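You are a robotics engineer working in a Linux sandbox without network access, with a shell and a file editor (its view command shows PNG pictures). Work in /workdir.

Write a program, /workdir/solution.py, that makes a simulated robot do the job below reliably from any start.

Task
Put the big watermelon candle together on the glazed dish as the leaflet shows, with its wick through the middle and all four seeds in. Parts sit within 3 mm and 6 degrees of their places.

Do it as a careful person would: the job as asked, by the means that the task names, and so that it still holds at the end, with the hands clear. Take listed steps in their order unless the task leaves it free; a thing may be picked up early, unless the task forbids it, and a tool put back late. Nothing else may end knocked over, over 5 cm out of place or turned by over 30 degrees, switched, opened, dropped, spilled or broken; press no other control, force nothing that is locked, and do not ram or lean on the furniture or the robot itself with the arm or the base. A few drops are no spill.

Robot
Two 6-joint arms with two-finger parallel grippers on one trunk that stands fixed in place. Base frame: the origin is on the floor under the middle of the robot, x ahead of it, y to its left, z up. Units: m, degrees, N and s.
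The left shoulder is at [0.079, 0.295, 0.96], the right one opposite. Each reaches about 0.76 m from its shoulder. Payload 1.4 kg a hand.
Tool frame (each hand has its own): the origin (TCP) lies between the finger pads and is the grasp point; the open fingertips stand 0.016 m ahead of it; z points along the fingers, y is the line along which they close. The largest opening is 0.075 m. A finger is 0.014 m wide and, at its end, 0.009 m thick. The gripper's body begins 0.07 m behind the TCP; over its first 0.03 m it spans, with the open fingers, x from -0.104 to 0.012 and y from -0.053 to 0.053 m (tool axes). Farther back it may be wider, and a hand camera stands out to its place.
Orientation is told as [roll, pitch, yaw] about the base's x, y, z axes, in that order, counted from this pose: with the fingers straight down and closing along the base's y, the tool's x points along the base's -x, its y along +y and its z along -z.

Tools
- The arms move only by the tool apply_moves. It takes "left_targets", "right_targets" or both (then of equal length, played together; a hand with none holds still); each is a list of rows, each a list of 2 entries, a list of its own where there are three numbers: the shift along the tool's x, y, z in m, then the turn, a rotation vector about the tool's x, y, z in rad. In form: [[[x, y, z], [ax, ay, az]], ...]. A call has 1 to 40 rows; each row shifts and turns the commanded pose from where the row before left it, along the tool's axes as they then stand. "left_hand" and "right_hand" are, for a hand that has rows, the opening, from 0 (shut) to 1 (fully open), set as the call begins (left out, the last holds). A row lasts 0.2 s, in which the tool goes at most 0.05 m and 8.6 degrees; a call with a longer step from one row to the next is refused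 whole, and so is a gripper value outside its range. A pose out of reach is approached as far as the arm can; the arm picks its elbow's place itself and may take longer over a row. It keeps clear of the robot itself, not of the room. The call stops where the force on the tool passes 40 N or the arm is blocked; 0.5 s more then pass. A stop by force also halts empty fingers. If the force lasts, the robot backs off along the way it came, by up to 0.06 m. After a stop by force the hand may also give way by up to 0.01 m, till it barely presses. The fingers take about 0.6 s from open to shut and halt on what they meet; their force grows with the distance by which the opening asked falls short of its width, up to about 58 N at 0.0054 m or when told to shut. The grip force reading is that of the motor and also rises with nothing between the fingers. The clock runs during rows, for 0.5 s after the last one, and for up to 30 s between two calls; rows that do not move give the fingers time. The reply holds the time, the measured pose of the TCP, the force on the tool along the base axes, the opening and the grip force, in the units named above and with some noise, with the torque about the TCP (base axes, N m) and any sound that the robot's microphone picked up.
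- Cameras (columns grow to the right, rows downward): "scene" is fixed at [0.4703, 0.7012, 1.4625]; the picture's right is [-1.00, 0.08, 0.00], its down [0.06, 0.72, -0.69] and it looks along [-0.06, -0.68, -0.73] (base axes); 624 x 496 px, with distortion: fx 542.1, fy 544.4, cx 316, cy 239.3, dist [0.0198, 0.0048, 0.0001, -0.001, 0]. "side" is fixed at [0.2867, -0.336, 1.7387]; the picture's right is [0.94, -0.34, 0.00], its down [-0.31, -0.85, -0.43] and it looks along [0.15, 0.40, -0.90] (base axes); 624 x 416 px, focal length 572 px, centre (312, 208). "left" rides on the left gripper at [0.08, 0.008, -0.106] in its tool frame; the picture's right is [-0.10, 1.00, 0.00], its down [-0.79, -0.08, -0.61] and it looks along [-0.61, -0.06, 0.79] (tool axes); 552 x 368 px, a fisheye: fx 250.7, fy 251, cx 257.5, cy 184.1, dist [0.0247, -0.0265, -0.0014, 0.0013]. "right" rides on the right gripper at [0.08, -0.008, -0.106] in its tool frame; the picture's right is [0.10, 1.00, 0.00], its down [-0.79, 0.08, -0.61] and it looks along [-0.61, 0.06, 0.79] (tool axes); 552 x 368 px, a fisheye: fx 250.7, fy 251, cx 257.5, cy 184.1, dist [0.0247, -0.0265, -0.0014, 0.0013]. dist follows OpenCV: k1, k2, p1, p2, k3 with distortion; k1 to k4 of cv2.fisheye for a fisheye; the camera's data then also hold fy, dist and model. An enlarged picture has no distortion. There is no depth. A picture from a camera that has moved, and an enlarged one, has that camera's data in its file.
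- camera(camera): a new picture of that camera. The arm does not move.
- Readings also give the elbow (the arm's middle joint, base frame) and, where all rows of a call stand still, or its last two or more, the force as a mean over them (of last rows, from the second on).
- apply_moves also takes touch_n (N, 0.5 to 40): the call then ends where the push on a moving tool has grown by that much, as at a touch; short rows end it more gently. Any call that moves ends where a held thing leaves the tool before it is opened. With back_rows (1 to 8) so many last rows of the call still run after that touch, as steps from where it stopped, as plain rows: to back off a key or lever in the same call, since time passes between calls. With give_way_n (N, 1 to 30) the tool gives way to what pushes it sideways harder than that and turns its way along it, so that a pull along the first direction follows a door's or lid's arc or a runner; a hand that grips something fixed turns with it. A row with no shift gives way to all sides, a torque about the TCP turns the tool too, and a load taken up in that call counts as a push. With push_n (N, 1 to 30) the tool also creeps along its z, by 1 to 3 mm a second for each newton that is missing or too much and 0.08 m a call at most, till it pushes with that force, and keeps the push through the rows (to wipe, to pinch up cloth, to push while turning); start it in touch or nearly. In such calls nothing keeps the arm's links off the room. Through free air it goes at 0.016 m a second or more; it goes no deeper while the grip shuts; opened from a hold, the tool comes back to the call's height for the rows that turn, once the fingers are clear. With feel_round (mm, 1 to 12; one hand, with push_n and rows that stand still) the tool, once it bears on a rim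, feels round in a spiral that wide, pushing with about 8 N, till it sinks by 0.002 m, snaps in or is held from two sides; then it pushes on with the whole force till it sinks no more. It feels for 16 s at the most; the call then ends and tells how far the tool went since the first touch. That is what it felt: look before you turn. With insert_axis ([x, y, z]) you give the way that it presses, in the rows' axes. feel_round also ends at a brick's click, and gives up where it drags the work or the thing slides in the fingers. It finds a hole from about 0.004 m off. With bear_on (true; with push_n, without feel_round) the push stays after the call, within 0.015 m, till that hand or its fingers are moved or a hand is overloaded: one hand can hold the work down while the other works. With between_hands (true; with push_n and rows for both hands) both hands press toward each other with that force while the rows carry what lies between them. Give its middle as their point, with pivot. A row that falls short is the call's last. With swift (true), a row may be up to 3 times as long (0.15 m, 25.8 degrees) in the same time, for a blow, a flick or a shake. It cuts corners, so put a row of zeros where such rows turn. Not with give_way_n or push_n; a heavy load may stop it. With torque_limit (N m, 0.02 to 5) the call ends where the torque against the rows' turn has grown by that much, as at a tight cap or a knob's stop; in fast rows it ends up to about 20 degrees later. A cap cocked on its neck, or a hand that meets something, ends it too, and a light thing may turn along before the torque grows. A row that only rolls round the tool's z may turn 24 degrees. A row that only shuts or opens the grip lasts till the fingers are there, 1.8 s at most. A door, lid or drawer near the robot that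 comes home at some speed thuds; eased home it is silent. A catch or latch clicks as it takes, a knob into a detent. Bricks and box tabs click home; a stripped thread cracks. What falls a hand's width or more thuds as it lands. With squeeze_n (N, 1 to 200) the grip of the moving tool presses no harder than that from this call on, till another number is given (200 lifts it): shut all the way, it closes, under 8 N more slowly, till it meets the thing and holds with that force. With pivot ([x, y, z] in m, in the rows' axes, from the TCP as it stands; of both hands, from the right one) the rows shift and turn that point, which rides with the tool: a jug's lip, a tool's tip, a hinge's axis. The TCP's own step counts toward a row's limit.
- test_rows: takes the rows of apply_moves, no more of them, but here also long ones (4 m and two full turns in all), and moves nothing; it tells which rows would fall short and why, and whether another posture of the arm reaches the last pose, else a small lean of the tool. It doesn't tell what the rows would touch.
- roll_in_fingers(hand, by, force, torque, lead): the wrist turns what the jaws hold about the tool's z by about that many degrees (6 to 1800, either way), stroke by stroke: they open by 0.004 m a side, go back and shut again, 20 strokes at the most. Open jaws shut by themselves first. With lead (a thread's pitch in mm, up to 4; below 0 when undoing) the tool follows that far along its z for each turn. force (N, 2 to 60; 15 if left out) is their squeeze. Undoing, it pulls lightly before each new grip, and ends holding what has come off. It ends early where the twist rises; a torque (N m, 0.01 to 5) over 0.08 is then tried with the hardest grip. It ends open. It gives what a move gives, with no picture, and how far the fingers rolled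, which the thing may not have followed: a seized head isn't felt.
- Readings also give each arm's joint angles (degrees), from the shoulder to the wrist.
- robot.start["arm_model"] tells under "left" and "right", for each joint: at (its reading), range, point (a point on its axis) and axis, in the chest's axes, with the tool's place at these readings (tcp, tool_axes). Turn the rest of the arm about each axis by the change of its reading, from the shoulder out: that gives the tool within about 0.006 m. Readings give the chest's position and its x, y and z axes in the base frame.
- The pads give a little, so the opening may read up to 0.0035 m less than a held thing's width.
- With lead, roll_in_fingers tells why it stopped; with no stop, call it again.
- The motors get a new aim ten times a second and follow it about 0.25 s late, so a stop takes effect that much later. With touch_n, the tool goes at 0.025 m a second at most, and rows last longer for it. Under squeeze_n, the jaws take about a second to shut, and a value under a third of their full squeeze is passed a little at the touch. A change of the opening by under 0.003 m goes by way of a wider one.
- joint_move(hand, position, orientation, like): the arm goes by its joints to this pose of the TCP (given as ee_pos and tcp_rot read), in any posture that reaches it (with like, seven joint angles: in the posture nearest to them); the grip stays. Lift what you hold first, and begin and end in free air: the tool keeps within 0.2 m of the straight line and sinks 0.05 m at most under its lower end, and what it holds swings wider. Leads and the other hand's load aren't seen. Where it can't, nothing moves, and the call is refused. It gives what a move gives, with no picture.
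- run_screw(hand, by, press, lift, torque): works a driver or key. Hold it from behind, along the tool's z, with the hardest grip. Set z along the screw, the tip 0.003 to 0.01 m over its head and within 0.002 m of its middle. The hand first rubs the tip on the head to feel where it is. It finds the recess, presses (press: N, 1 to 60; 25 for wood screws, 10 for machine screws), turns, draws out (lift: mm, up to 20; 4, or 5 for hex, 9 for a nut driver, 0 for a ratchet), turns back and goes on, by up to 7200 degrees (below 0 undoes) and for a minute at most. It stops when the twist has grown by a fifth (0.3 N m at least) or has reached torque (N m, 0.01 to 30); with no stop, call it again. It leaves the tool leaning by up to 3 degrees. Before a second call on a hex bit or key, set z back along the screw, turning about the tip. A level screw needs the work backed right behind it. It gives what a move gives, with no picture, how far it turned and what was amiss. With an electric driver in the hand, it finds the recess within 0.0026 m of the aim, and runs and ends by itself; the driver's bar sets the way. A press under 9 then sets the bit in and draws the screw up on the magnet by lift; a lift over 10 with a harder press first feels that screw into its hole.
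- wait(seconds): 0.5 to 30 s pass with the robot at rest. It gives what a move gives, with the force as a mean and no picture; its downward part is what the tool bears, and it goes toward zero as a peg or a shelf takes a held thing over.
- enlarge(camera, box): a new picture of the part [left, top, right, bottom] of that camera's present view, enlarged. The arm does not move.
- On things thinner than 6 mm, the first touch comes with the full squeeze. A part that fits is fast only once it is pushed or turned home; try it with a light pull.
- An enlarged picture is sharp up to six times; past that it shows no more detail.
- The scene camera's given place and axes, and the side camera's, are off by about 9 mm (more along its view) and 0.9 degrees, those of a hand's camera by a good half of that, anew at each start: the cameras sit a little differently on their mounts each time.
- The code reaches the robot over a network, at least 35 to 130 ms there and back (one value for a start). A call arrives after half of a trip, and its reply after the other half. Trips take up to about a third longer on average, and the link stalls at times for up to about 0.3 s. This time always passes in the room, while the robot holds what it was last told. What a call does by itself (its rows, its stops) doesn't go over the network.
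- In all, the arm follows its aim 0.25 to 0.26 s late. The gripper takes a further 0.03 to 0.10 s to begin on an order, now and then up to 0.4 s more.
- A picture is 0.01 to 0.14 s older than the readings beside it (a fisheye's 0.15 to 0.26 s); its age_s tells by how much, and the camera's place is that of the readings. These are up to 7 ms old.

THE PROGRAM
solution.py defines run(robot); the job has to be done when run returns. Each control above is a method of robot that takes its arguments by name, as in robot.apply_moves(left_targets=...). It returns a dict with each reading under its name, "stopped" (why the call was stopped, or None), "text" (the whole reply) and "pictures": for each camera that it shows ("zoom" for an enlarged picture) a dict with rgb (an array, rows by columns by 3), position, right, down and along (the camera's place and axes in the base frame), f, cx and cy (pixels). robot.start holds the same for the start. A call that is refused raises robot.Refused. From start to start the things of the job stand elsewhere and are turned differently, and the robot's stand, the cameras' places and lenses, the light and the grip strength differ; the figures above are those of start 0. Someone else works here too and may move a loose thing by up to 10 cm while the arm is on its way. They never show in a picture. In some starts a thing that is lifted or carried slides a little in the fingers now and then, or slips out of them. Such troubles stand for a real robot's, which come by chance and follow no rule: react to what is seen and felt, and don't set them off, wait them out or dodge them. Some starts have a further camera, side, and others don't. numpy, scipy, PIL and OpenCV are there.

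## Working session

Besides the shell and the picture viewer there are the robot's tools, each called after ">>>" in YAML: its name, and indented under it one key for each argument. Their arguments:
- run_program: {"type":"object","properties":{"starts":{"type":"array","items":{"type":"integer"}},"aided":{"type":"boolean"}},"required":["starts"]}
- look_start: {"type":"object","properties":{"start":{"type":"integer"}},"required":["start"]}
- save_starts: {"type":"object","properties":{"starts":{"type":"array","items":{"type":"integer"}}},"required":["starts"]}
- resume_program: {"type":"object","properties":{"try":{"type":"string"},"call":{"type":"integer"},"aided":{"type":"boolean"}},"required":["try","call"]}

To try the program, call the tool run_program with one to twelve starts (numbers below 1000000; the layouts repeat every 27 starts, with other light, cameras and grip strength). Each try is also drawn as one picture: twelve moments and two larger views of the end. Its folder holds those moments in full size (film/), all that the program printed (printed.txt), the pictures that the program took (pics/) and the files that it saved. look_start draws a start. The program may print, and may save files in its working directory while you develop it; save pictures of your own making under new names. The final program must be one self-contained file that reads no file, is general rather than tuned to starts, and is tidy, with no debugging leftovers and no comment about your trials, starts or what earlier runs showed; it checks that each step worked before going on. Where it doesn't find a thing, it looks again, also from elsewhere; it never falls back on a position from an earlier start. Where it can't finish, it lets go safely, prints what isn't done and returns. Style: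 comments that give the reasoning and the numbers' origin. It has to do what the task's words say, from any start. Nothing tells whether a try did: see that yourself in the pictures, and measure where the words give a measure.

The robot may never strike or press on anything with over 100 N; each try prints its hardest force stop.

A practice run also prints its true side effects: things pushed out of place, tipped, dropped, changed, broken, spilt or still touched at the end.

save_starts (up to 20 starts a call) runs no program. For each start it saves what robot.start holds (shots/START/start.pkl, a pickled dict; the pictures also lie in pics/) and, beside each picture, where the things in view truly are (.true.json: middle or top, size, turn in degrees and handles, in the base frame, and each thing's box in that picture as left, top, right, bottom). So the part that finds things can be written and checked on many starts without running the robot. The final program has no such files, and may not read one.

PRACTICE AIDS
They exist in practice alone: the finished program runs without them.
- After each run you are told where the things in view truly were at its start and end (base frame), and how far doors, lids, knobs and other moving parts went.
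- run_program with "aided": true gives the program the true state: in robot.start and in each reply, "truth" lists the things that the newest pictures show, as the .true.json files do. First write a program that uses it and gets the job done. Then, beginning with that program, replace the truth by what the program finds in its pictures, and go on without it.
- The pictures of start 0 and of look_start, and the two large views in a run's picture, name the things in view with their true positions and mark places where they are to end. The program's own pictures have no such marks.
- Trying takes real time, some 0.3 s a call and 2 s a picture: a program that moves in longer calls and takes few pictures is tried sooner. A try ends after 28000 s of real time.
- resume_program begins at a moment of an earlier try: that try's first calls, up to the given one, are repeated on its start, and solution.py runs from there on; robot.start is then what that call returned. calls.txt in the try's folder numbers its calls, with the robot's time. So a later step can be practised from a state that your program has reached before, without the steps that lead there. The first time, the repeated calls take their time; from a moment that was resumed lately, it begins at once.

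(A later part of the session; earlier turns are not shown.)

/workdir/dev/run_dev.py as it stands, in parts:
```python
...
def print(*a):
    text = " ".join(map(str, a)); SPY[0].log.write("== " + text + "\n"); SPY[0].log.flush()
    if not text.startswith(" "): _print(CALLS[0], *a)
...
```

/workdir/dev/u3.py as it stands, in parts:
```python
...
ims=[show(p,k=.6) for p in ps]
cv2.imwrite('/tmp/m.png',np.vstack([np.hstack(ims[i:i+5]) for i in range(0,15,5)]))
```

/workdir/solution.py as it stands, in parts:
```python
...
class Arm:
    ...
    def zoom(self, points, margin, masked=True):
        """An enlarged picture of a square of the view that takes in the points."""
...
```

```bash
cd /workdir/runs/048_start712 && ls pics | grep png | sed -n '85,135p' | tr '\n' ' '; python3 - <<'E'
import cv2,glob,numpy as np
fs=sorted(glob.glob('pics/*.png'))
fs=[f for f in fs if 300<=int(f[5:8])<=345 or int(f[5:8])>=705]
ims=[]
for f in fs[:20]:
    im=cv2.imread(f); s=min(400/im.shape[1],280/im.shape[0]); im=cv2.resize(im,None,fx=s,fy=s); c=np.zeros((280,400,3),np.uint8); c[:im.shape[0],:im.shape[1]]=im; cv2.putText(c,f[5:],(4,14),0,.5,(0,255,255),1); ims.append(c)
while len(ims)%4: ims.append(np.zeros_like(ims[0]))
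cv2.imwrite('/tmp/m.png',np.vstack([np.hstack(ims[i:i+4]) for i in range(0,len(ims),4)]))
E
```

```text
325_right.png 326_zoom.png 330_zoom.png 345_right.png 346_zoom.png 351_right.png 352_zoom.png 360_left.png 361_zoom.png 363_zoom.png 366_zoom.png 370_zoom.png 380_zoom.png 387_right.png 388_zoom.png 391_zoom.png 403_right.png 407_right.png 409_right.png 413_left.png 417_left.png 418_zoom.png 420_left.png 421_zoom.png 423_left.png 424_zoom.png 427_left.png 428_zoom.png 430_left.png 431_zoom.png 433_left.png 434_zoom.png 439_right.png 440_zoom.png 444_right.png 445_zoom.png 450_right.png 451_zoom.png 453_right.png 454_zoom.png 456_right.png 457_zoom.png 462_left.png 463_zoom.png 466_left.png 468_left.png 470_left.png 472_left.png 474_left.png 476_left.png 478_left.png 
```

View /tmp/m.png

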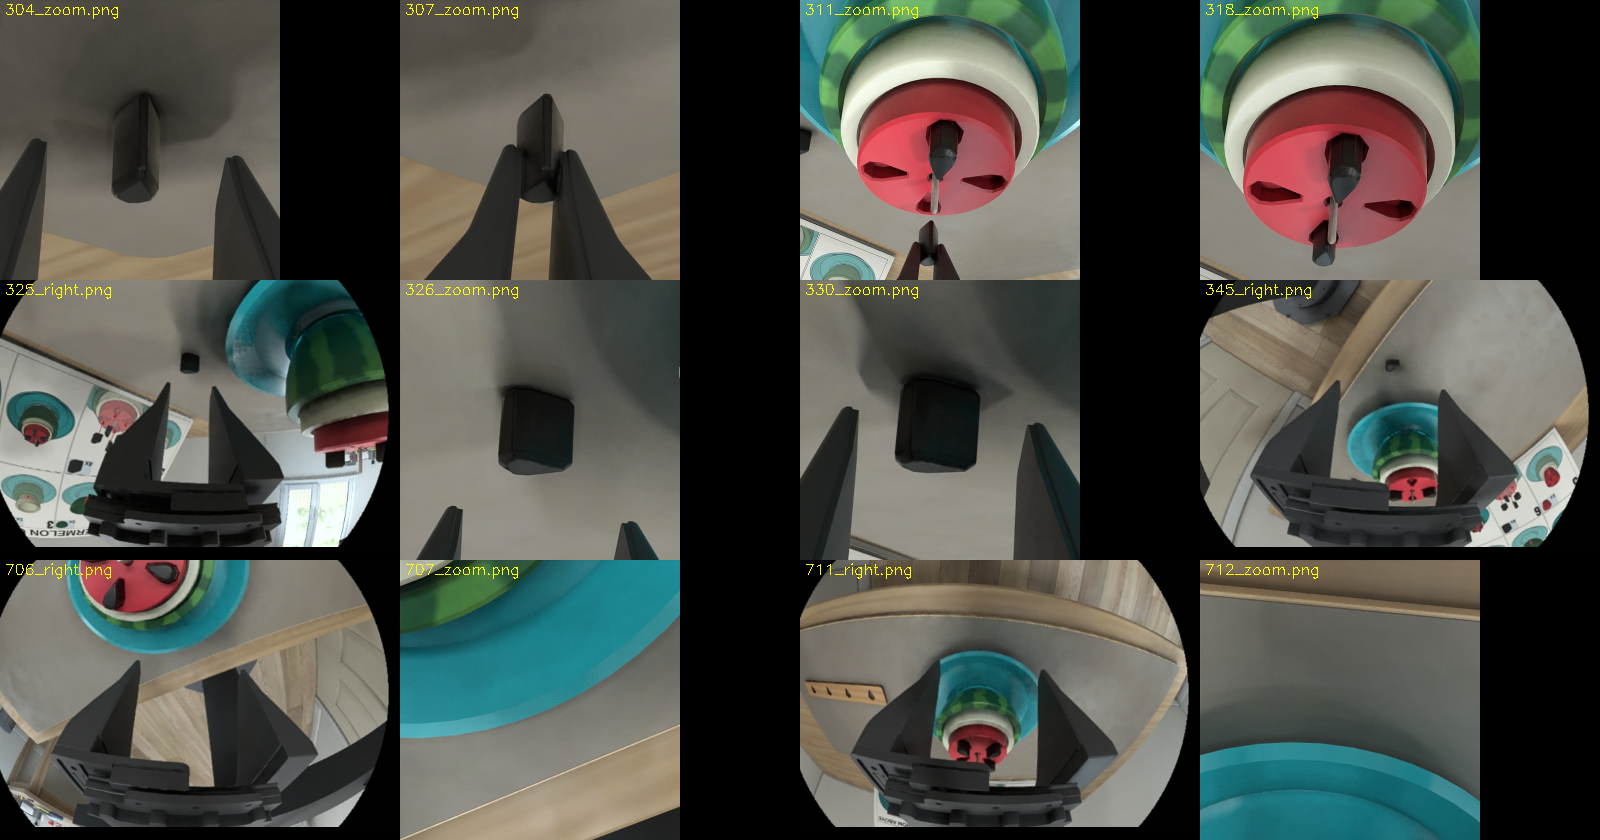

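```bash
cd /workdir/runs/048_start712 && python3 - <<'E'
import cv2,glob,numpy as np
fs=sorted(glob.glob('pics/*.png'))
fs=[f for f in fs if 360<=int(f[5:8])<=417]
ims=[]
for f in fs[:20]:
    im=cv2.imread(f); s=min(520/im.shape[1],350/im.shape[0]); im=cv2.resize(im,None,fx=s,fy=s); c=np.zeros((350,520,3),np.uint8); c[:im.shape[0],:im.shape[1]]=im; cv2.putText(c,f[5:],(4,14),0,.5,(0,255,255),1); ims.append(c)
while len(ims)%4: ims.append(np.zeros_like(ims[0]))
cv2.imwrite('/tmp/m.png',np.vstack([np.hstack(ims[i:i+4]) for i in range(0,len(ims),4)]))
E
```

```text
(no output)
```

View /tmp/m.png

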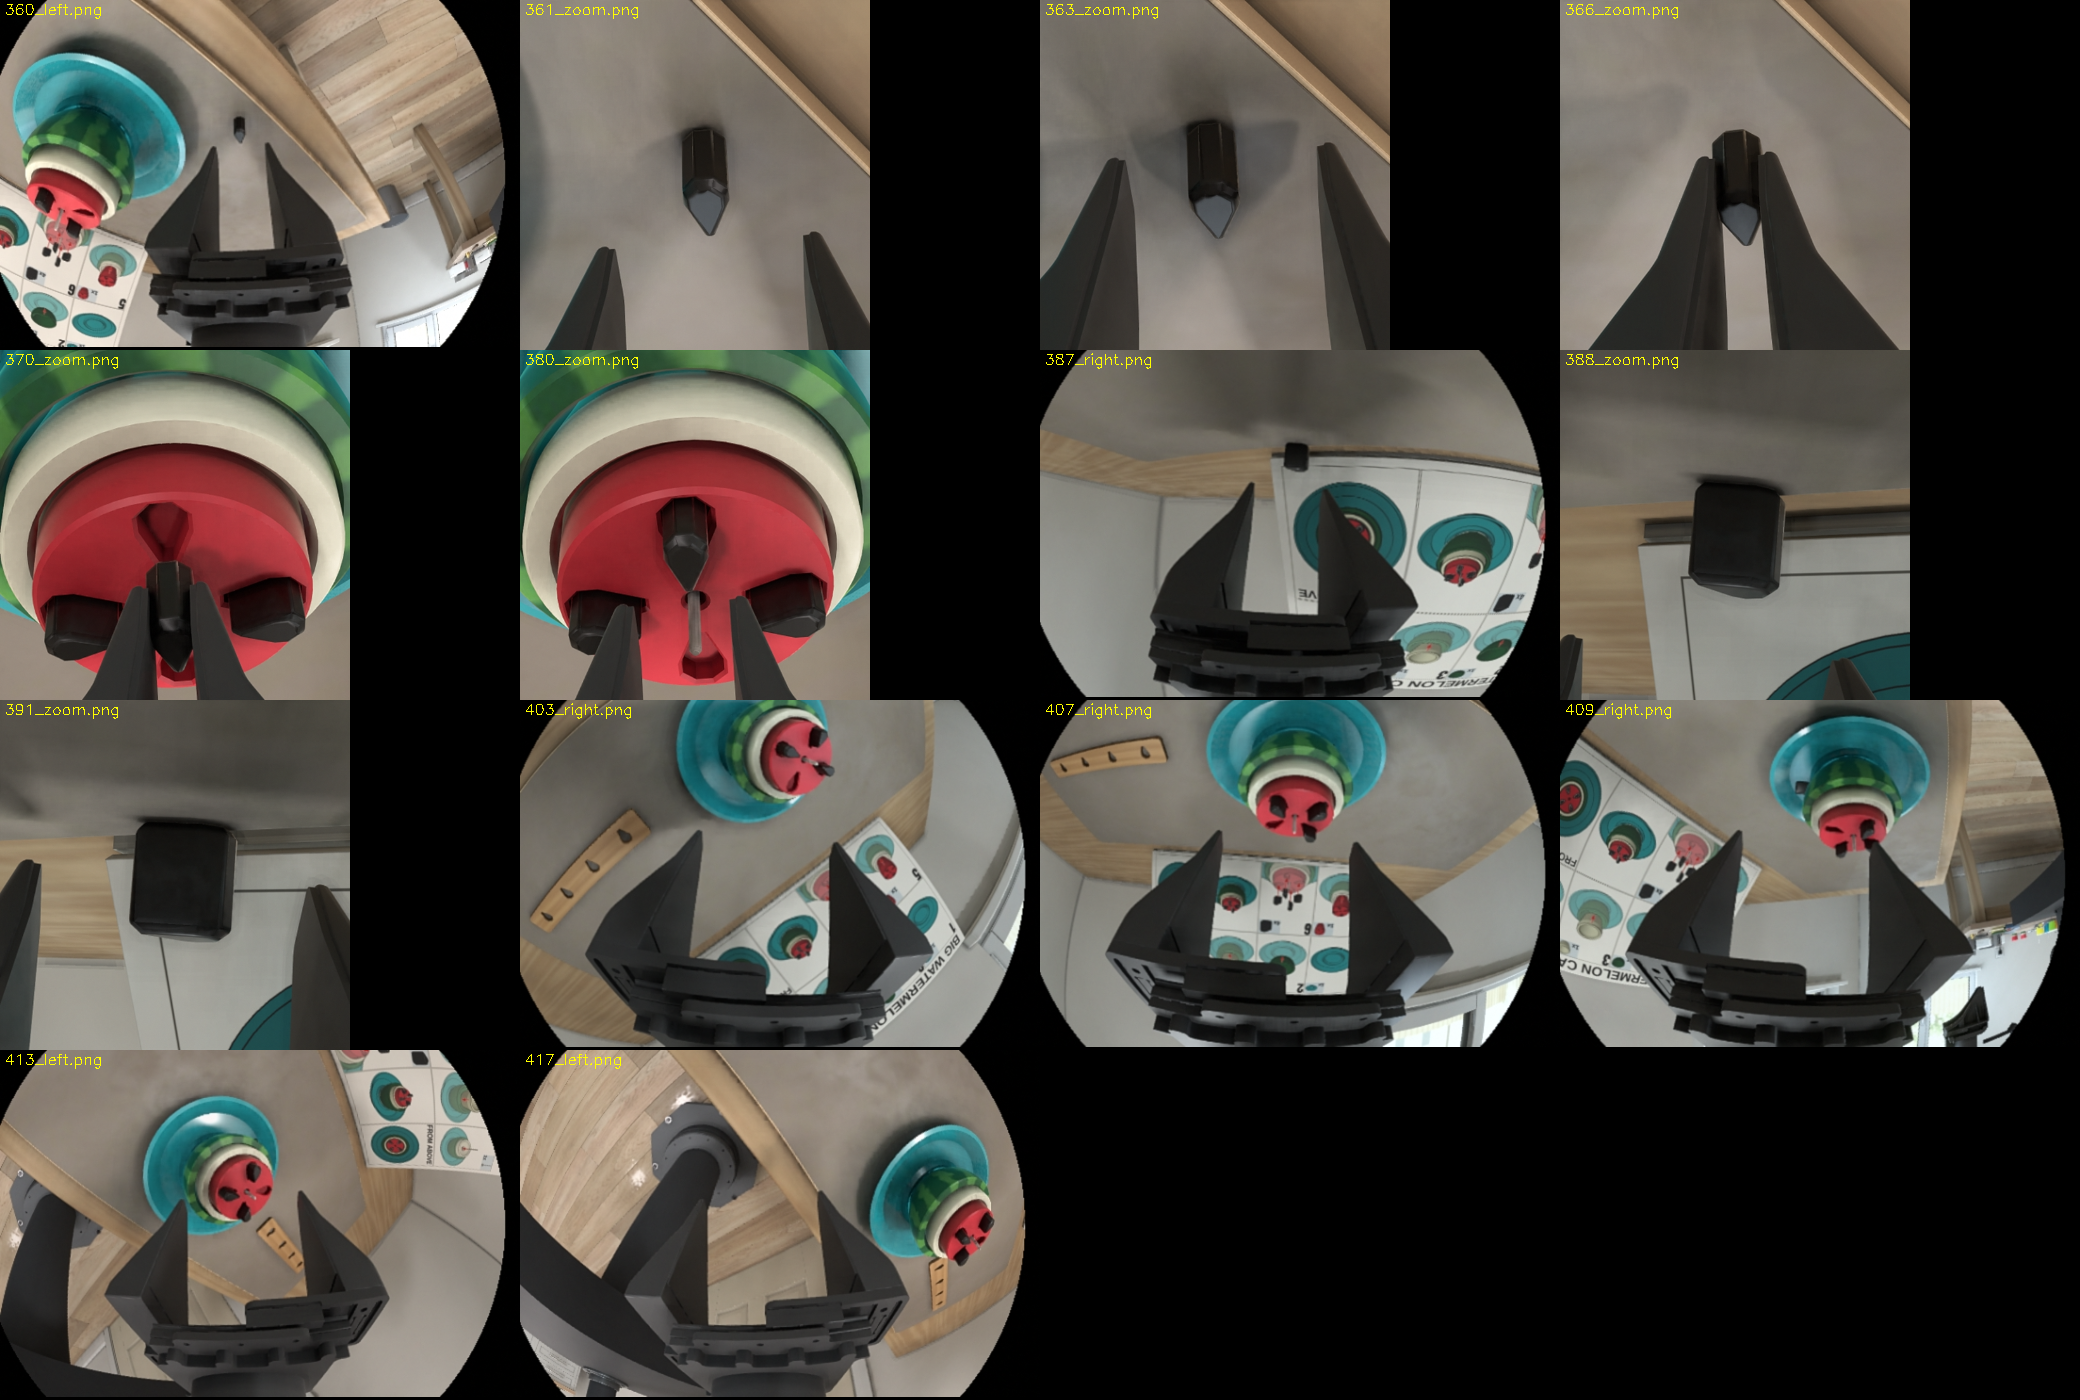

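>>> run_program:
  starts: [716,717,718,720,721,722,723,724,725,726,727,728]

```text
start 716: the program ran to its end; ended at 1080 s after 430 calls; force stops 0; side effects: none; picture: runs/049_start716/film.png
truly, at the start (base frame, m): wax rind shell middle [0.434, 0.28, 0.761], turned -23.0 degrees; wax pith shell middle [0.302, 0.221, 0.763], turned 1.0 degrees; short wick middle [0.53, 0.305, 0.773], turned -179.0 degrees; wax melon heart middle [0.374, -0.327, 0.755], turned -136.0 degrees; wax seed middle [0.382, 0.186, 0.747], turned 31.0 degrees; wax seed middle [0.429, -0.143, 0.747], turned 13.0 degrees; wax seed middle [0.523, -0.189, 0.747], turned 164.0 degrees; wax seed middle [0.494, -0.227, 0.747], turned -177.0 degrees; glazed candle dish middle [0.385, 0.08, 0.749], turned -90.0 degrees; melon board middle [0.435, 0.08, 0.737], turned -90.0 degrees; melon leaflet middle [0.71, 0.122, 0.863], turned -89.0 degrees
truly, at the end (base frame, m): wax rind shell middle [0.385, 0.08, 0.771], turned -23.0 degrees; wax pith shell middle [0.386, 0.081, 0.78], turned -1.0 degrees; short wick middle [0.385, 0.081, 0.796], turned -62.0 degrees; wax melon heart middle [0.385, 0.081, 0.789], turned -2.0 degrees; wax seed middle [0.397, 0.067, 0.817], turned -47.0 degrees; wax seed middle [0.398, 0.092, 0.817], turned 44.0 degrees; wax seed middle [0.371, 0.068, 0.817], turned -137.0 degrees; wax seed middle [0.373, 0.094, 0.817], turned 133.0 degrees; glazed candle dish middle [0.385, 0.08, 0.749], turned -90.0 degrees; melon board middle [0.435, 0.08, 0.737], turned -90.0 degrees
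not in place: seed
The candle is put together.

start 717: the program ran to its end; ended at 810 s after 347 calls; force stops 0; side effects: none; picture: runs/049_start717/film.png
truly, at the start (base frame, m): wax rind shell middle [0.563, 0.073, 0.761], turned 178.0 degrees; wax pith shell middle [0.327, 0.265, 0.763], turned 81.0 degrees; short wick middle [0.438, 0.262, 0.773], turned -10.0 degrees; wax melon heart middle [0.529, -0.243, 0.766], turned 40.0 degrees; wax seed middle [0.339, 0.147, 0.747], turned 59.0 degrees; wax seed middle [0.385, -0.165, 0.747], turned 0.0 degrees; wax seed middle [0.385, -0.21, 0.747], turned 0.0 degrees; wax seed middle [0.449, -0.232, 0.747], turned -18.0 degrees; glazed candle dish middle [0.385, 0.03, 0.749], turned -90.0 degrees; melon board middle [0.435, 0.03, 0.737], turned -90.0 degrees; melon leaflet middle [0.72, 0.03, 0.863], turned -90.0 degrees
truly, at the end (base frame, m): wax rind shell middle [0.386, 0.03, 0.771], turned 180.0 degrees; wax pith shell middle [0.385, 0.03, 0.78], turned 81.0 degrees; short wick middle [0.385, 0.03, 0.796], turned -17.0 degrees; wax melon heart middle [0.385, 0.029, 0.789], turned 84.0 degrees; wax seed middle [0.371, 0.018, 0.817], turned -142.0 degrees; wax seed middle [0.399, 0.041, 0.817], turned 38.0 degrees; wax seed middle [0.396, 0.015, 0.817], turned -52.0 degrees; wax seed middle [0.374, 0.044, 0.817], turned 128.0 degrees
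The candle is put together.

start 718: the program ran to its end; ended at 674 s after 298 calls; force stops 0; side effects: none; picture: runs/049_start718/film.png
truly, at the start (base frame, m): wax rind shell middle [0.553, 0.182, 0.761], turned 161.0 degrees; wax pith shell middle [0.392, 0.32, 0.763], turned 77.0 degrees; short wick middle [0.31, 0.205, 0.773], turned -108.0 degrees; wax melon heart middle [0.465, -0.266, 0.766], turned 27.0 degrees; wax seed middle [0.489, -0.021, 0.747], turned 67.0 degrees; wax seed middle [0.417, -0.119, 0.747], turned 137.0 degrees; wax seed middle [0.284, -0.184, 0.747], turned -111.0 degrees; wax seed middle [0.396, -0.236, 0.747], turned 12.0 degrees; glazed candle dish middle [0.385, 0.08, 0.749], turned -90.0 degrees; melon board middle [0.435, 0.08, 0.737], turned -90.0 degrees; melon leaflet middle [0.724, 0.105, 0.863], turned -90.0 degrees; melon vane middle [0.465, 0.266, 0.551], turned 90.0 degrees
truly, at the end (base frame, m): wax rind shell middle [0.385, 0.08, 0.771], turned 162.0 degrees; wax pith shell middle [0.384, 0.081, 0.78], turned 75.0 degrees; short wick middle [0.384, 0.08, 0.796], turned -107.0 degrees; wax melon heart middle [0.384, 0.08, 0.789], turned 86.0 degrees; wax seed middle [0.398, 0.092, 0.817], turned 42.0 degrees; wax seed middle [0.37, 0.068, 0.817], turned -139.0 degrees; wax seed middle [0.372, 0.093, 0.817], turned 132.0 degrees; wax seed middle [0.396, 0.066, 0.817], turned -47.0 degrees; glazed candle dish middle [0.385, 0.08, 0.749], turned -90.0 degrees; melon board middle [0.435, 0.08, 0.737], turned -90.0 degrees
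The candle is put together.

start 720: the program ran to its end; ended at 779 s after 323 calls; force stops 0; side effects: none; picture: runs/049_start720/film.png
truly, at the start (base frame, m): wax rind shell middle [0.516, 0.173, 0.761], turned -5.0 degrees; wax pith shell middle [0.379, 0.331, 0.763], turned 23.0 degrees; short wick middle [0.553, 0.272, 0.773], turned -13.0 degrees; wax melon heart middle [0.549, 0.053, 0.766], turned 158.0 degrees; wax seed middle [0.364, 0.175, 0.747], turned -87.0 degrees; wax seed middle [0.302, -0.093, 0.747], turned 153.0 degrees; wax seed middle [0.442, -0.213, 0.747], turned -40.0 degrees; wax seed middle [0.486, -0.286, 0.747], turned 119.0 degrees; glazed candle dish middle [0.385, 0.03, 0.749], turned -90.0 degrees; melon board middle [0.435, 0.03, 0.737], turned -90.0 degrees
truly, at the end (base frame, m): wax rind shell middle [0.386, 0.03, 0.771], turned -5.0 degrees; wax pith shell middle [0.385, 0.03, 0.78], turned 23.0 degrees; short wick middle [0.385, 0.03, 0.796], turned 106.0 degrees; wax melon heart middle [0.385, 0.03, 0.789], turned 9.0 degrees; wax seed middle [0.374, 0.016, 0.817], turned -124.0 degrees; wax seed middle [0.396, 0.045, 0.817], turned 55.0 degrees; wax seed middle [0.369, 0.041, 0.817], turned 146.0 degrees; wax seed middle [0.399, 0.02, 0.817], turned -38.0 degrees; glazed candle dish middle [0.385, 0.03, 0.749], turned -90.0 degrees
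the heart is no longer where it was
The candle is put together.

start 721: the program ran to its end; ended at 897 s after 354 calls; force stops 0; side effects: none; picture: runs/049_start721/film.png
truly, at the start (base frame, m): wax rind shell middle [0.53, 0.265, 0.761], turned 145.0 degrees; wax pith shell middle [0.351, 0.223, 0.763], turned -58.0 degrees; short wick middle [0.534, 0.131, 0.773], turned -90.0 degrees; wax melon heart middle [0.571, -0.08, 0.766], turned 170.0 degrees; wax seed middle [0.555, 0.096, 0.747], turned -138.0 degrees; wax seed middle [0.378, -0.023, 0.747], turned -26.0 degrees; wax seed middle [0.559, -0.172, 0.747], turned -138.0 degrees; wax seed middle [0.53, -0.202, 0.747], turned 74.0 degrees; glazed candle dish middle [0.385, 0.08, 0.749], turned -90.0 degrees; melon board middle [0.435, 0.08, 0.737], turned -90.0 degrees; melon leaflet middle [0.72, 0.08, 0.863], turned -90.0 degrees
truly, at the end (base frame, m): wax rind shell middle [0.385, 0.08, 0.771], turned -3.0 degrees; wax pith shell middle [0.385, 0.081, 0.78], turned -74.0 degrees; short wick middle [0.385, 0.08, 0.796], turned 44.0 degrees; wax melon heart middle [0.386, 0.08, 0.789], turned -170.0 degrees; wax seed middle [0.396, 0.095, 0.817], turned 56.0 degrees; wax seed middle [0.371, 0.091, 0.817], turned 147.0 degrees; wax seed middle [0.376, 0.065, 0.817], turned -126.0 degrees; wax seed middle [0.4, 0.069, 0.817], turned -35.0 degrees; glazed candle dish middle [0.385, 0.08, 0.749], turned -90.0 degrees; melon board middle [0.435, 0.08, 0.737], turned -90.0 degrees
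the rind is no longer where it was
The candle is put together.

start 722: the program ran to its end; ended at 1091 s after 419 calls; force stops 0; side effects: none; picture: runs/049_start722/film.png
truly, at the start (base frame, m): wax rind shell middle [0.564, 0.225, 0.761], turned -11.0 degrees; wax pith shell middle [0.337, 0.244, 0.763], turned -59.0 degrees; short wick middle [0.54, 0.051, 0.773], turned 169.0 degrees; wax melon heart middle [0.591, -0.231, 0.766], turned -106.0 degrees; wax seed middle [0.558, 0.001, 0.747], turned 180.0 degrees; wax seed middle [0.481, -0.192, 0.747], turned 40.0 degrees; wax seed middle [0.346, -0.214, 0.747], turned 2.0 degrees; wax seed middle [0.357, -0.276, 0.747], turned 12.0 degrees; glazed candle dish middle [0.435, 0.03, 0.749], turned -90.0 degrees; melon board middle [0.485, 0.03, 0.737], turned -90.0 degrees
truly, at the end (base frame, m): wax rind shell middle [0.436, 0.03, 0.771], turned -10.0 degrees; wax pith shell middle [0.436, 0.03, 0.78], turned -41.0 degrees; short wick middle [0.435, 0.029, 0.796], turned 175.0 degrees; wax melon heart middle [0.436, 0.029, 0.789], turned -93.0 degrees; wax seed middle [0.422, 0.017, 0.817], turned -138.0 degrees; wax seed middle [0.449, 0.042, 0.817], turned 41.0 degrees; wax seed middle [0.424, 0.043, 0.817], turned 131.0 degrees; wax seed middle [0.448, 0.016, 0.817], turned -47.0 degrees
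The candle is put together.

start 723: the program ran to its end; ended at 1078 s after 419 calls; force stops 0; side effects: none; picture: runs/049_start723/film.png
truly, at the start (base frame, m): wax rind shell middle [0.505, 0.24, 0.761], turned -90.0 degrees; wax pith shell middle [0.355, 0.366, 0.763], turned 107.0 degrees; short wick middle [0.497, 0.051, 0.773], turned -65.0 degrees; wax melon heart middle [0.368, -0.349, 0.757], turned 85.0 degrees; wax seed middle [0.562, 0.068, 0.747], turned 12.0 degrees; wax seed middle [0.328, -0.022, 0.747], turned 76.0 degrees; wax seed middle [0.452, -0.166, 0.747], turned -96.0 degrees; wax seed middle [0.405, -0.231, 0.747], turned -88.0 degrees; glazed candle dish middle [0.385, 0.08, 0.749], turned -90.0 degrees; melon board middle [0.435, 0.08, 0.737], turned -90.0 degrees; melon leaflet middle [0.72, 0.106, 0.863], turned -88.0 degrees
truly, at the end (base frame, m): wax rind shell middle [0.385, 0.08, 0.771], turned -91.0 degrees; wax pith shell middle [0.385, 0.081, 0.78], turned 108.0 degrees; short wick middle [0.384, 0.081, 0.796], turned -65.0 degrees; wax melon heart middle [0.384, 0.081, 0.789], turned -172.0 degrees; wax seed middle [0.373, 0.066, 0.817], turned -127.0 degrees; wax seed middle [0.395, 0.096, 0.817], turned 52.0 degrees; wax seed middle [0.369, 0.092, 0.817], turned 142.0 degrees; wax seed middle [0.398, 0.07, 0.817], turned -36.0 degrees; glazed candle dish middle [0.385, 0.08, 0.749], turned -90.0 degrees; melon board middle [0.435, 0.08, 0.737], turned -90.0 degrees
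the seed is not where it was seen
the seed stops 5 mm short of its place
The candle is put together.

start 724: the program ran to its end; ended at 1154 s after 423 calls; force stops 0; side effects: none; picture: runs/049_start724/film.png
truly, at the start (base frame, m): wax rind shell middle [0.577, 0.239, 0.761], turned 126.0 degrees; wax pith shell middle [0.39, 0.292, 0.763], turned 95.0 degrees; short wick middle [0.67, 0.081, 0.773], turned -11.0 degrees; wax melon heart middle [0.519, -0.397, 0.757], turned -137.0 degrees; wax seed middle [0.704, 0.147, 0.733], turned 91.0 degrees; wax seed middle [0.395, -0.088, 0.747], turned 117.0 degrees; wax seed middle [0.417, -0.148, 0.747], turned 145.0 degrees; wax seed middle [0.599, -0.282, 0.747], turned 71.0 degrees; glazed candle dish middle [0.485, 0.03, 0.749], turned -90.0 degrees; melon board middle [0.535, 0.03, 0.737], turned -90.0 degrees
truly, at the end (base frame, m): wax rind shell middle [0.485, 0.03, 0.771], turned 125.0 degrees; wax pith shell middle [0.486, 0.03, 0.78], turned 155.0 degrees; short wick middle [0.486, 0.031, 0.796], turned -9.0 degrees; wax melon heart middle [0.486, 0.03, 0.789], turned -1.0 degrees; wax seed middle [0.498, 0.017, 0.817], turned -47.0 degrees; wax seed middle [0.473, 0.044, 0.817], turned 134.0 degrees; wax seed middle [0.472, 0.018, 0.817], turned -136.0 degrees; wax seed middle [0.499, 0.043, 0.817], turned 45.0 degrees
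the fingers shut to 0.1 mm on the seed
The candle is put together.

start 725: the program ran to its end; ended at 765 s after 320 calls; force stops 0; side effects: none; picture: runs/049_start725/film.png
truly, at the start (base frame, m): wax rind shell middle [0.395, 0.227, 0.761], turned -17.0 degrees; wax pith shell middle [0.337, 0.349, 0.763], turned -46.0 degrees; short wick middle [0.478, 0.262, 0.773], turned -109.0 degrees; wax melon heart middle [0.339, -0.25, 0.766], turned 64.0 degrees; wax seed middle [0.487, 0.034, 0.747], turned 63.0 degrees; wax seed middle [0.385, -0.115, 0.747], turned 0.0 degrees; wax seed middle [0.463, -0.16, 0.747], turned 14.0 degrees; wax seed middle [0.414, -0.317, 0.738], turned 41.0 degrees; glazed candle dish middle [0.385, 0.08, 0.749], turned -90.0 degrees; melon board middle [0.435, 0.08, 0.737], turned -90.0 degrees
truly, at the end (base frame, m): wax rind shell middle [0.385, 0.08, 0.771], turned -19.0 degrees; wax pith shell middle [0.385, 0.081, 0.78], turned -48.0 degrees; short wick middle [0.385, 0.08, 0.796], turned -105.0 degrees; wax melon heart middle [0.384, 0.08, 0.789], turned 166.0 degrees; wax seed middle [0.375, 0.095, 0.817], turned 124.0 degrees; wax seed middle [0.369, 0.07, 0.817], turned -150.0 degrees; wax seed middle [0.4, 0.09, 0.817], turned 31.0 degrees; wax seed middle [0.394, 0.065, 0.817], turned -57.0 degrees; glazed candle dish middle [0.385, 0.08, 0.749], turned -90.0 degrees; melon board middle [0.435, 0.08, 0.737], turned -90.0 degrees
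The candle is put together.

start 726: the program ran to its end; ended at 724 s after 298 calls; force stops 0; side effects: none; picture: runs/049_start726/film.png
truly, at the start (base frame, m): wax rind shell middle [0.491, 0.224, 0.761], turned 28.0 degrees; wax pith shell middle [0.313, 0.291, 0.763], turned 169.0 degrees; short wick middle [0.452, 0.129, 0.773], turned -53.0 degrees; wax melon heart middle [0.487, -0.081, 0.766], turned -24.0 degrees; wax seed middle [0.442, 0.025, 0.747], turned -28.0 degrees; wax seed middle [0.285, -0.022, 0.747], turned -130.0 degrees; wax seed middle [0.403, -0.186, 0.747], turned -60.0 degrees; wax seed middle [0.346, -0.206, 0.747], turned -34.0 degrees; glazed candle dish middle [0.335, 0.13, 0.749], turned -90.0 degrees; melon board middle [0.385, 0.13, 0.737], turned -90.0 degrees; melon leaflet middle [0.666, 0.144, 0.863], turned -91.0 degrees
truly, at the end (base frame, m): wax rind shell middle [0.336, 0.13, 0.771], turned 27.0 degrees; wax pith shell middle [0.336, 0.13, 0.78], turned 170.0 degrees; short wick middle [0.336, 0.13, 0.796], turned -64.0 degrees; wax melon heart middle [0.336, 0.13, 0.789], turned -8.0 degrees; wax seed middle [0.352, 0.141, 0.817], turned 37.0 degrees; wax seed middle [0.326, 0.145, 0.817], turned 127.0 degrees; wax seed middle [0.322, 0.12, 0.817], turned -143.0 degrees; wax seed middle [0.347, 0.116, 0.817], turned -53.0 degrees; glazed candle dish middle [0.335, 0.13, 0.749], turned -90.0 degrees; melon board middle [0.385, 0.13, 0.737], turned -90.0 degrees
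The candle is put together.

start 727: the program ran to its end; ended at 920 s after 374 calls; force stops 0; side effects: none; picture: runs/049_start727/film.png
truly, at the start (base frame, m): wax rind shell middle [0.623, 0.232, 0.761], turned -173.0 degrees; wax pith shell middle [0.431, 0.315, 0.763], turned 14.0 degrees; short wick middle [0.43, -0.113, 0.773], turned 123.0 degrees; wax melon heart middle [0.677, -0.085, 0.766], turned -179.0 degrees; wax seed middle [0.382, -0.084, 0.747], turned -129.0 degrees; wax seed middle [0.485, -0.165, 0.747], turned 0.0 degrees; wax seed middle [0.462, -0.2, 0.747], turned 116.0 degrees; wax seed middle [0.564, -0.315, 0.747], turned -47.0 degrees; glazed candle dish middle [0.485, 0.03, 0.749], turned -90.0 degrees; melon board middle [0.535, 0.03, 0.737], turned -90.0 degrees
truly, at the end (base frame, m): wax rind shell middle [0.486, 0.03, 0.771], turned -172.0 degrees; wax pith shell middle [0.486, 0.03, 0.78], turned 73.0 degrees; short wick middle [0.486, 0.031, 0.796], turned 22.0 degrees; wax melon heart middle [0.486, 0.031, 0.789], turned -178.0 degrees; wax seed middle [0.472, 0.044, 0.817], turned 139.0 degrees; wax seed middle [0.499, 0.019, 0.817], turned -43.0 degrees; wax seed middle [0.474, 0.017, 0.817], turned -133.0 degrees; wax seed middle [0.498, 0.045, 0.817], turned 45.0 degrees
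the seed is not where it was seen
The candle is put together.

start 728: the program ran to its end; ended at 1112 s after 442 calls; force stops 0; side effects: none; picture: runs/049_start728/film.png
truly, at the start (base frame, m): wax rind shell middle [0.483, 0.289, 0.761], turned -74.0 degrees; wax pith shell middle [0.373, 0.406, 0.763], turned -163.0 degrees; short wick middle [0.612, 0.096, 0.773], turned 124.0 degrees; wax melon heart middle [0.581, -0.069, 0.766], turned -114.0 degrees; wax seed middle [0.644, 0.09, 0.738], turned 86.0 degrees; wax seed middle [0.459, 0.007, 0.747], turned 94.0 degrees; wax seed middle [0.479, -0.126, 0.747], turned -84.0 degrees; wax seed middle [0.521, -0.196, 0.747], turned 102.0 degrees; glazed candle dish middle [0.435, 0.13, 0.749], turned -90.0 degrees; melon board middle [0.485, 0.13, 0.737], turned -90.0 degrees; melon leaflet middle [0.77, 0.13, 0.863], turned -90.0 degrees
truly, at the end (base frame, m): wax rind shell middle [0.437, 0.13, 0.771], turned 134.0 degrees; wax pith shell middle [0.436, 0.13, 0.78], turned -163.0 degrees; short wick middle [0.435, 0.13, 0.796], turned 127.0 degrees; wax melon heart middle [0.435, 0.13, 0.789], turned -81.0 degrees; wax seed middle [0.45, 0.119, 0.817], turned -36.0 degrees; wax seed middle [0.421, 0.141, 0.817], turned 142.0 degrees; wax seed middle [0.445, 0.145, 0.817], turned 54.0 degrees; wax seed middle [0.424, 0.116, 0.817], turned -127.0 degrees; glazed candle dish middle [0.435, 0.13, 0.749], turned -90.0 degrees; melon board middle [0.485, 0.13, 0.737], turned -90.0 degrees
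The candle is put together.
```

```bash
cd /workdir && cat > /tmp/j.py <<'E'
import math, numpy as np
# start, dish, rind, pith, wick, heart (x y yaw), seeds (x y yaw); millimetres
D="""702 485 80 486 79 486 80 486 80 486 79 11 502 69 -33 497 95 56 472 90 144 476 64 -124
703 385 80 385 81 385 81 385 80 386 80 108 402 72 -26 377 63 -117 369 88 153 393 96 64
704 485 -70 486 -71 485 -71 485 -72 485 -71 -16 476 -55 118 469 -80 -153 493 -87 -62 501 -63 28
705 385 80 386 80 385 80 385 80 385 80 83 371 68 -141 399 91 37 397 65 -51 373 94 129
706 385 80 385 79 386 79 385 79 385 79 103 394 94 58 375 63 -121 401 69 -31 369 88 148
707 435 -20 435 -20 435 -21 436 -20 435 -20 179 448 -8 41 423 -7 137 422 -33 -136 448 -33 -45
708 385 -20 385 -21 384 -21 385 -21 385 -21 80 395 -36 -56 375 -6 125 370 -31 -146 400 -11 35
709 435 30 436 30 436 30 435 30 436 30 12 445 45 58 426 15 -122 420 40 147 451 20 -33
710 435 80 435 80 435 81 435 80 435 80 -88 422 93 137 422 67 -134 448 68 -41 447 93 50
711 435 30 435 30 435 29 435 29 435 29 86 448 42 42 421 17 -138 446 16 -48 423 43 130
713 385 30 385 30 385 31 385 30 385 30 85 399 42 40 370 18 -140 373 44 131 396 16 -50
716 385 80 385 80 386 81 385 81 385 81 -2 397 67 -47 398 92 44 371 68 -137 373 94 133
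717 385 30 386 30 385 30 385 30 385 29 84 371 18 -142 399 41 38 396 15 -52 374 44 128
718 385 80 385 80 384 81 384 80 384 80 86 398 92 42 370 68 -139 372 93 132 396 66 -47
720 385 30 386 30 385 30 385 30 385 30 9 374 16 -124 396 45 55 369 41 146 399 20 -38
721 385 80 385 80 385 81 385 80 386 80 -170 396 95 56 371 91 147 376 65 -126 400 69 -35
722 435 30 436 30 436 30 435 29 436 29 -93 422 17 -138 449 42 41 424 43 131 448 16 -47
723 385 80 385 80 385 81 384 81 384 81 -172 373 66 -127 395 96 52 369 92 142 398 70 -36
724 485 30 485 30 486 30 486 31 486 30 -1 498 17 -47 473 44 134 472 18 -136 499 43 45
725 385 80 385 80 385 81 385 80 384 80 166 375 95 124 369 70 -150 400 90 31 394 65 -57
726 335 130 336 130 336 130 336 130 336 130 -8 352 141 37 326 145 127 322 120 -143 347 116 -53
727 485 30 486 30 486 30 486 31 486 31 -178 472 44 139 499 19 -43 474 17 -133 498 45 45
728 435 130 437 130 436 130 435 130 435 130 -81 450 119 -36 421 141 142 445 145 54 424 116 -127"""
for l in D.split("\n"):
    v=np.array(l.split(),float); c=v[1:3]; big=[np.hypot(*(v[i:i+2]-c)) for i in (3,5,7,9)]; hy=v[11]; s=[];y=[]
    for x,yy,t in v[12:].reshape(4,3):
        d=np.array([x,yy])-c; a=round((math.degrees(math.atan2(d[1],d[0]))-hy-45)/90)*90+hy+45
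        s.append(np.hypot(*(d-18.35*np.array([math.cos(math.radians(a)),math.sin(math.radians(a))])))); y.append(abs((t-a+180)%360-180))
    print(int(v[0]),"big %.1f seeds %.1f turn %.0f"%(max(big),max(s),max(y)))
E
python3 /tmp/j.py; cmp solution.py solution_v048.py && echo same
```

```text
702 big 1.4 seeds 2.2 turn 2
703 big 1.0 seeds 0.7 turn 1
704 big 2.0 seeds 1.9 turn 2
705 big 1.0 seeds 0.9 turn 1
706 big 1.4 seeds 1.8 turn 1
707 big 1.0 seeds 0.8 turn 3
708 big 1.4 seeds 1.5 turn 1
709 big 1.0 seeds 1.1 turn 1
710 big 1.0 seeds 0.7 turn 3
711 big 1.0 seeds 1.0 turn 1
713 big 1.0 seeds 1.0 turn 1
716 big 1.4 seeds 0.8 turn 1
717 big 1.0 seeds 0.9 turn 1
718 big 1.4 seeds 1.3 turn 2
720 big 1.0 seeds 1.2 turn 2
721 big 1.0 seeds 1.5 turn 2
722 big 1.4 seeds 1.4 turn 1
723 big 1.4 seeds 2.0 turn 1
724 big 1.4 seeds 1.1 turn 1
725 big 1.0 seeds 0.9 turn 3
726 big 1.0 seeds 2.3 turn 0
727 big 1.4 seeds 1.7 turn 2
728 big 2.0 seeds 0.9 turn 2
same
```

View /workdir/runs/049_start724/film.png

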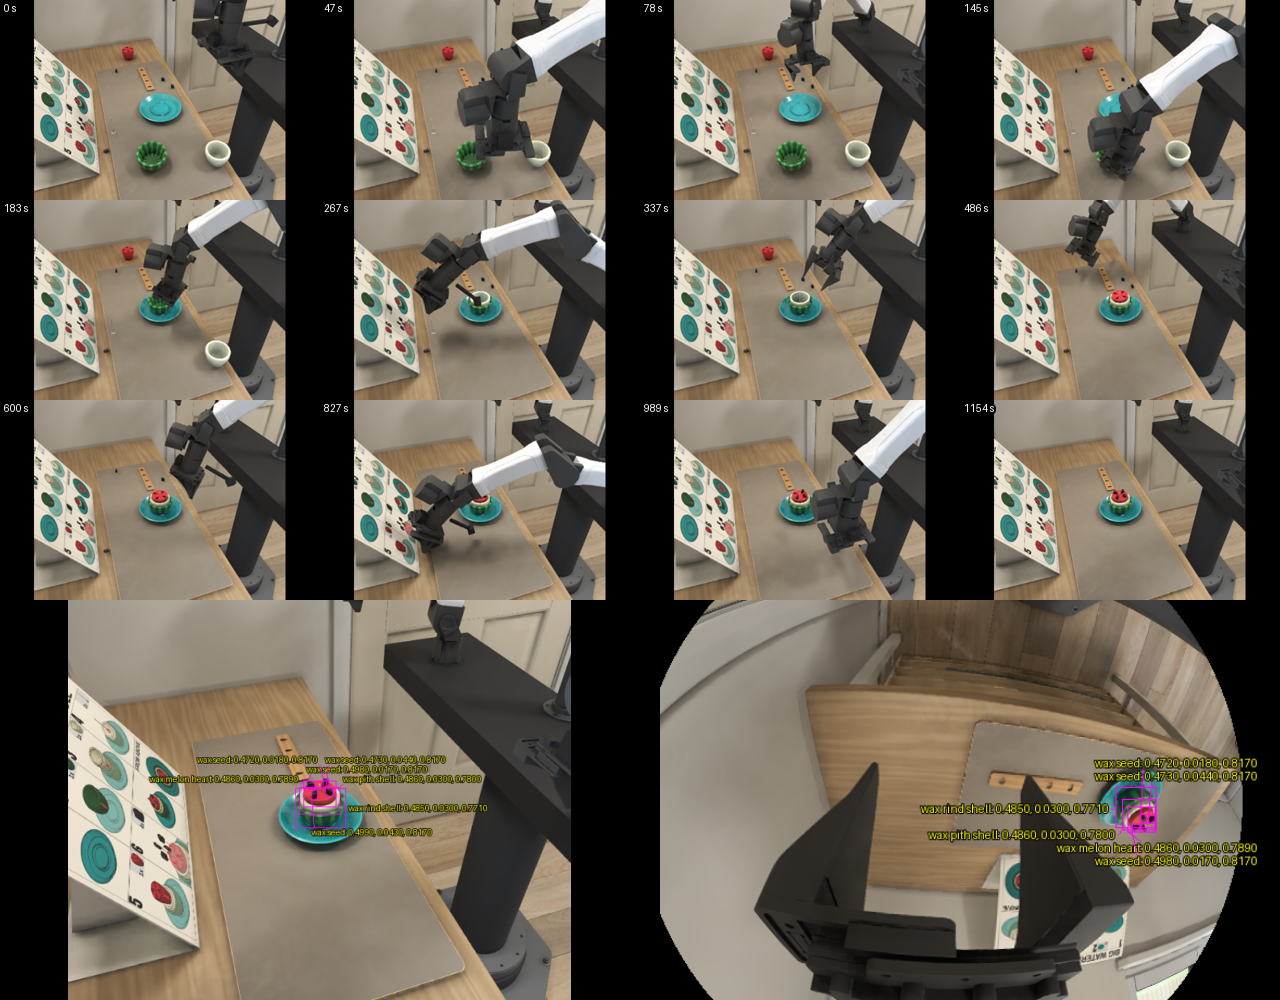

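```bash
cd /workdir && grep -n -i -E "\b(trial|try [0-9]|start [0-9]|starts|earlier run|debug|todo|truth|open\(|pickle|imwrite)" solution.py | head; sed -n 1,32p solution.py; python3 - <<'E'
import cv2,glob,numpy as np
def sheet(run,out,lo):
    fs=[f for f in sorted(glob.glob(f'runs/{run}/pics/*zoom.png')) if int(f.split('/')[-1][:3])>=lo]
    ims=[]
    for f in fs:
        im=cv2.resize(cv2.imread(f),(130,130),interpolation=cv2.INTER_AREA); cv2.putText(im,f.split('/')[-1][:3],(2,12),0,.4,(0,255,255),1); ims.append(im)
    while len(ims)%14: ims.append(np.zeros_like(ims[0]))
    s=np.vstack([np.hstack(ims[i:i+14]) for i in range(0,len(ims),14)]); bar=np.zeros((18,s.shape[1],3),np.uint8); cv2.putText(bar,run,(2,14),0,.5,(255,255,255),1)
    return np.vstack([bar,s])
cv2.imwrite('/tmp/a.png',np.vstack([sheet(r,0,215) for r in ('049_start723','049_start727','049_start724')]))
cv2.imwrite('/tmp/b.png',np.vstack([sheet(r,0,250) for r in ('048_start704','049_start716','048_start705')]))
E
```

```text
962:        # A run-up that changes the height starts from above.
2451:                    # The shoulder's seeming shift is the board's; the calibration starts anew.
"""Puts the watermelon candle together: rind, pith, wick, heart and four seeds, on the dish.

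The arms' readings are off by millimetres and degrees, and a seed's pocket has only a millimetre
of play. So the program goes by the hands' cameras:

1. Each arm looks at the board from several poses and is calibrated on its known outline.
2. The parts are spotted in those pictures, and each is measured in enlarged ones by fitting the
   edges of its model.
3. A planner picks the arm and the hold. A part that has fallen, or that no one hold can take into
   the candle, is first stood on the board.
4. Over the candle, one picture shows both the held part and its seat, so that the camera's own
   error drops out.
5. Each seat is measured afterwards. A part that was moved, slipped or sits badly is looked for and
   taken again.
"""

import collections
import itertools
import math

import cv2
import numpy as np
from scipy.spatial.transform import Rotation

MM = 0.001
DEG = math.pi / 180
UP = np.array([0.0, 0.0, 1.0])


class Trouble(Exception):
    """A step did not work; the text tells what was seen or felt."""
```

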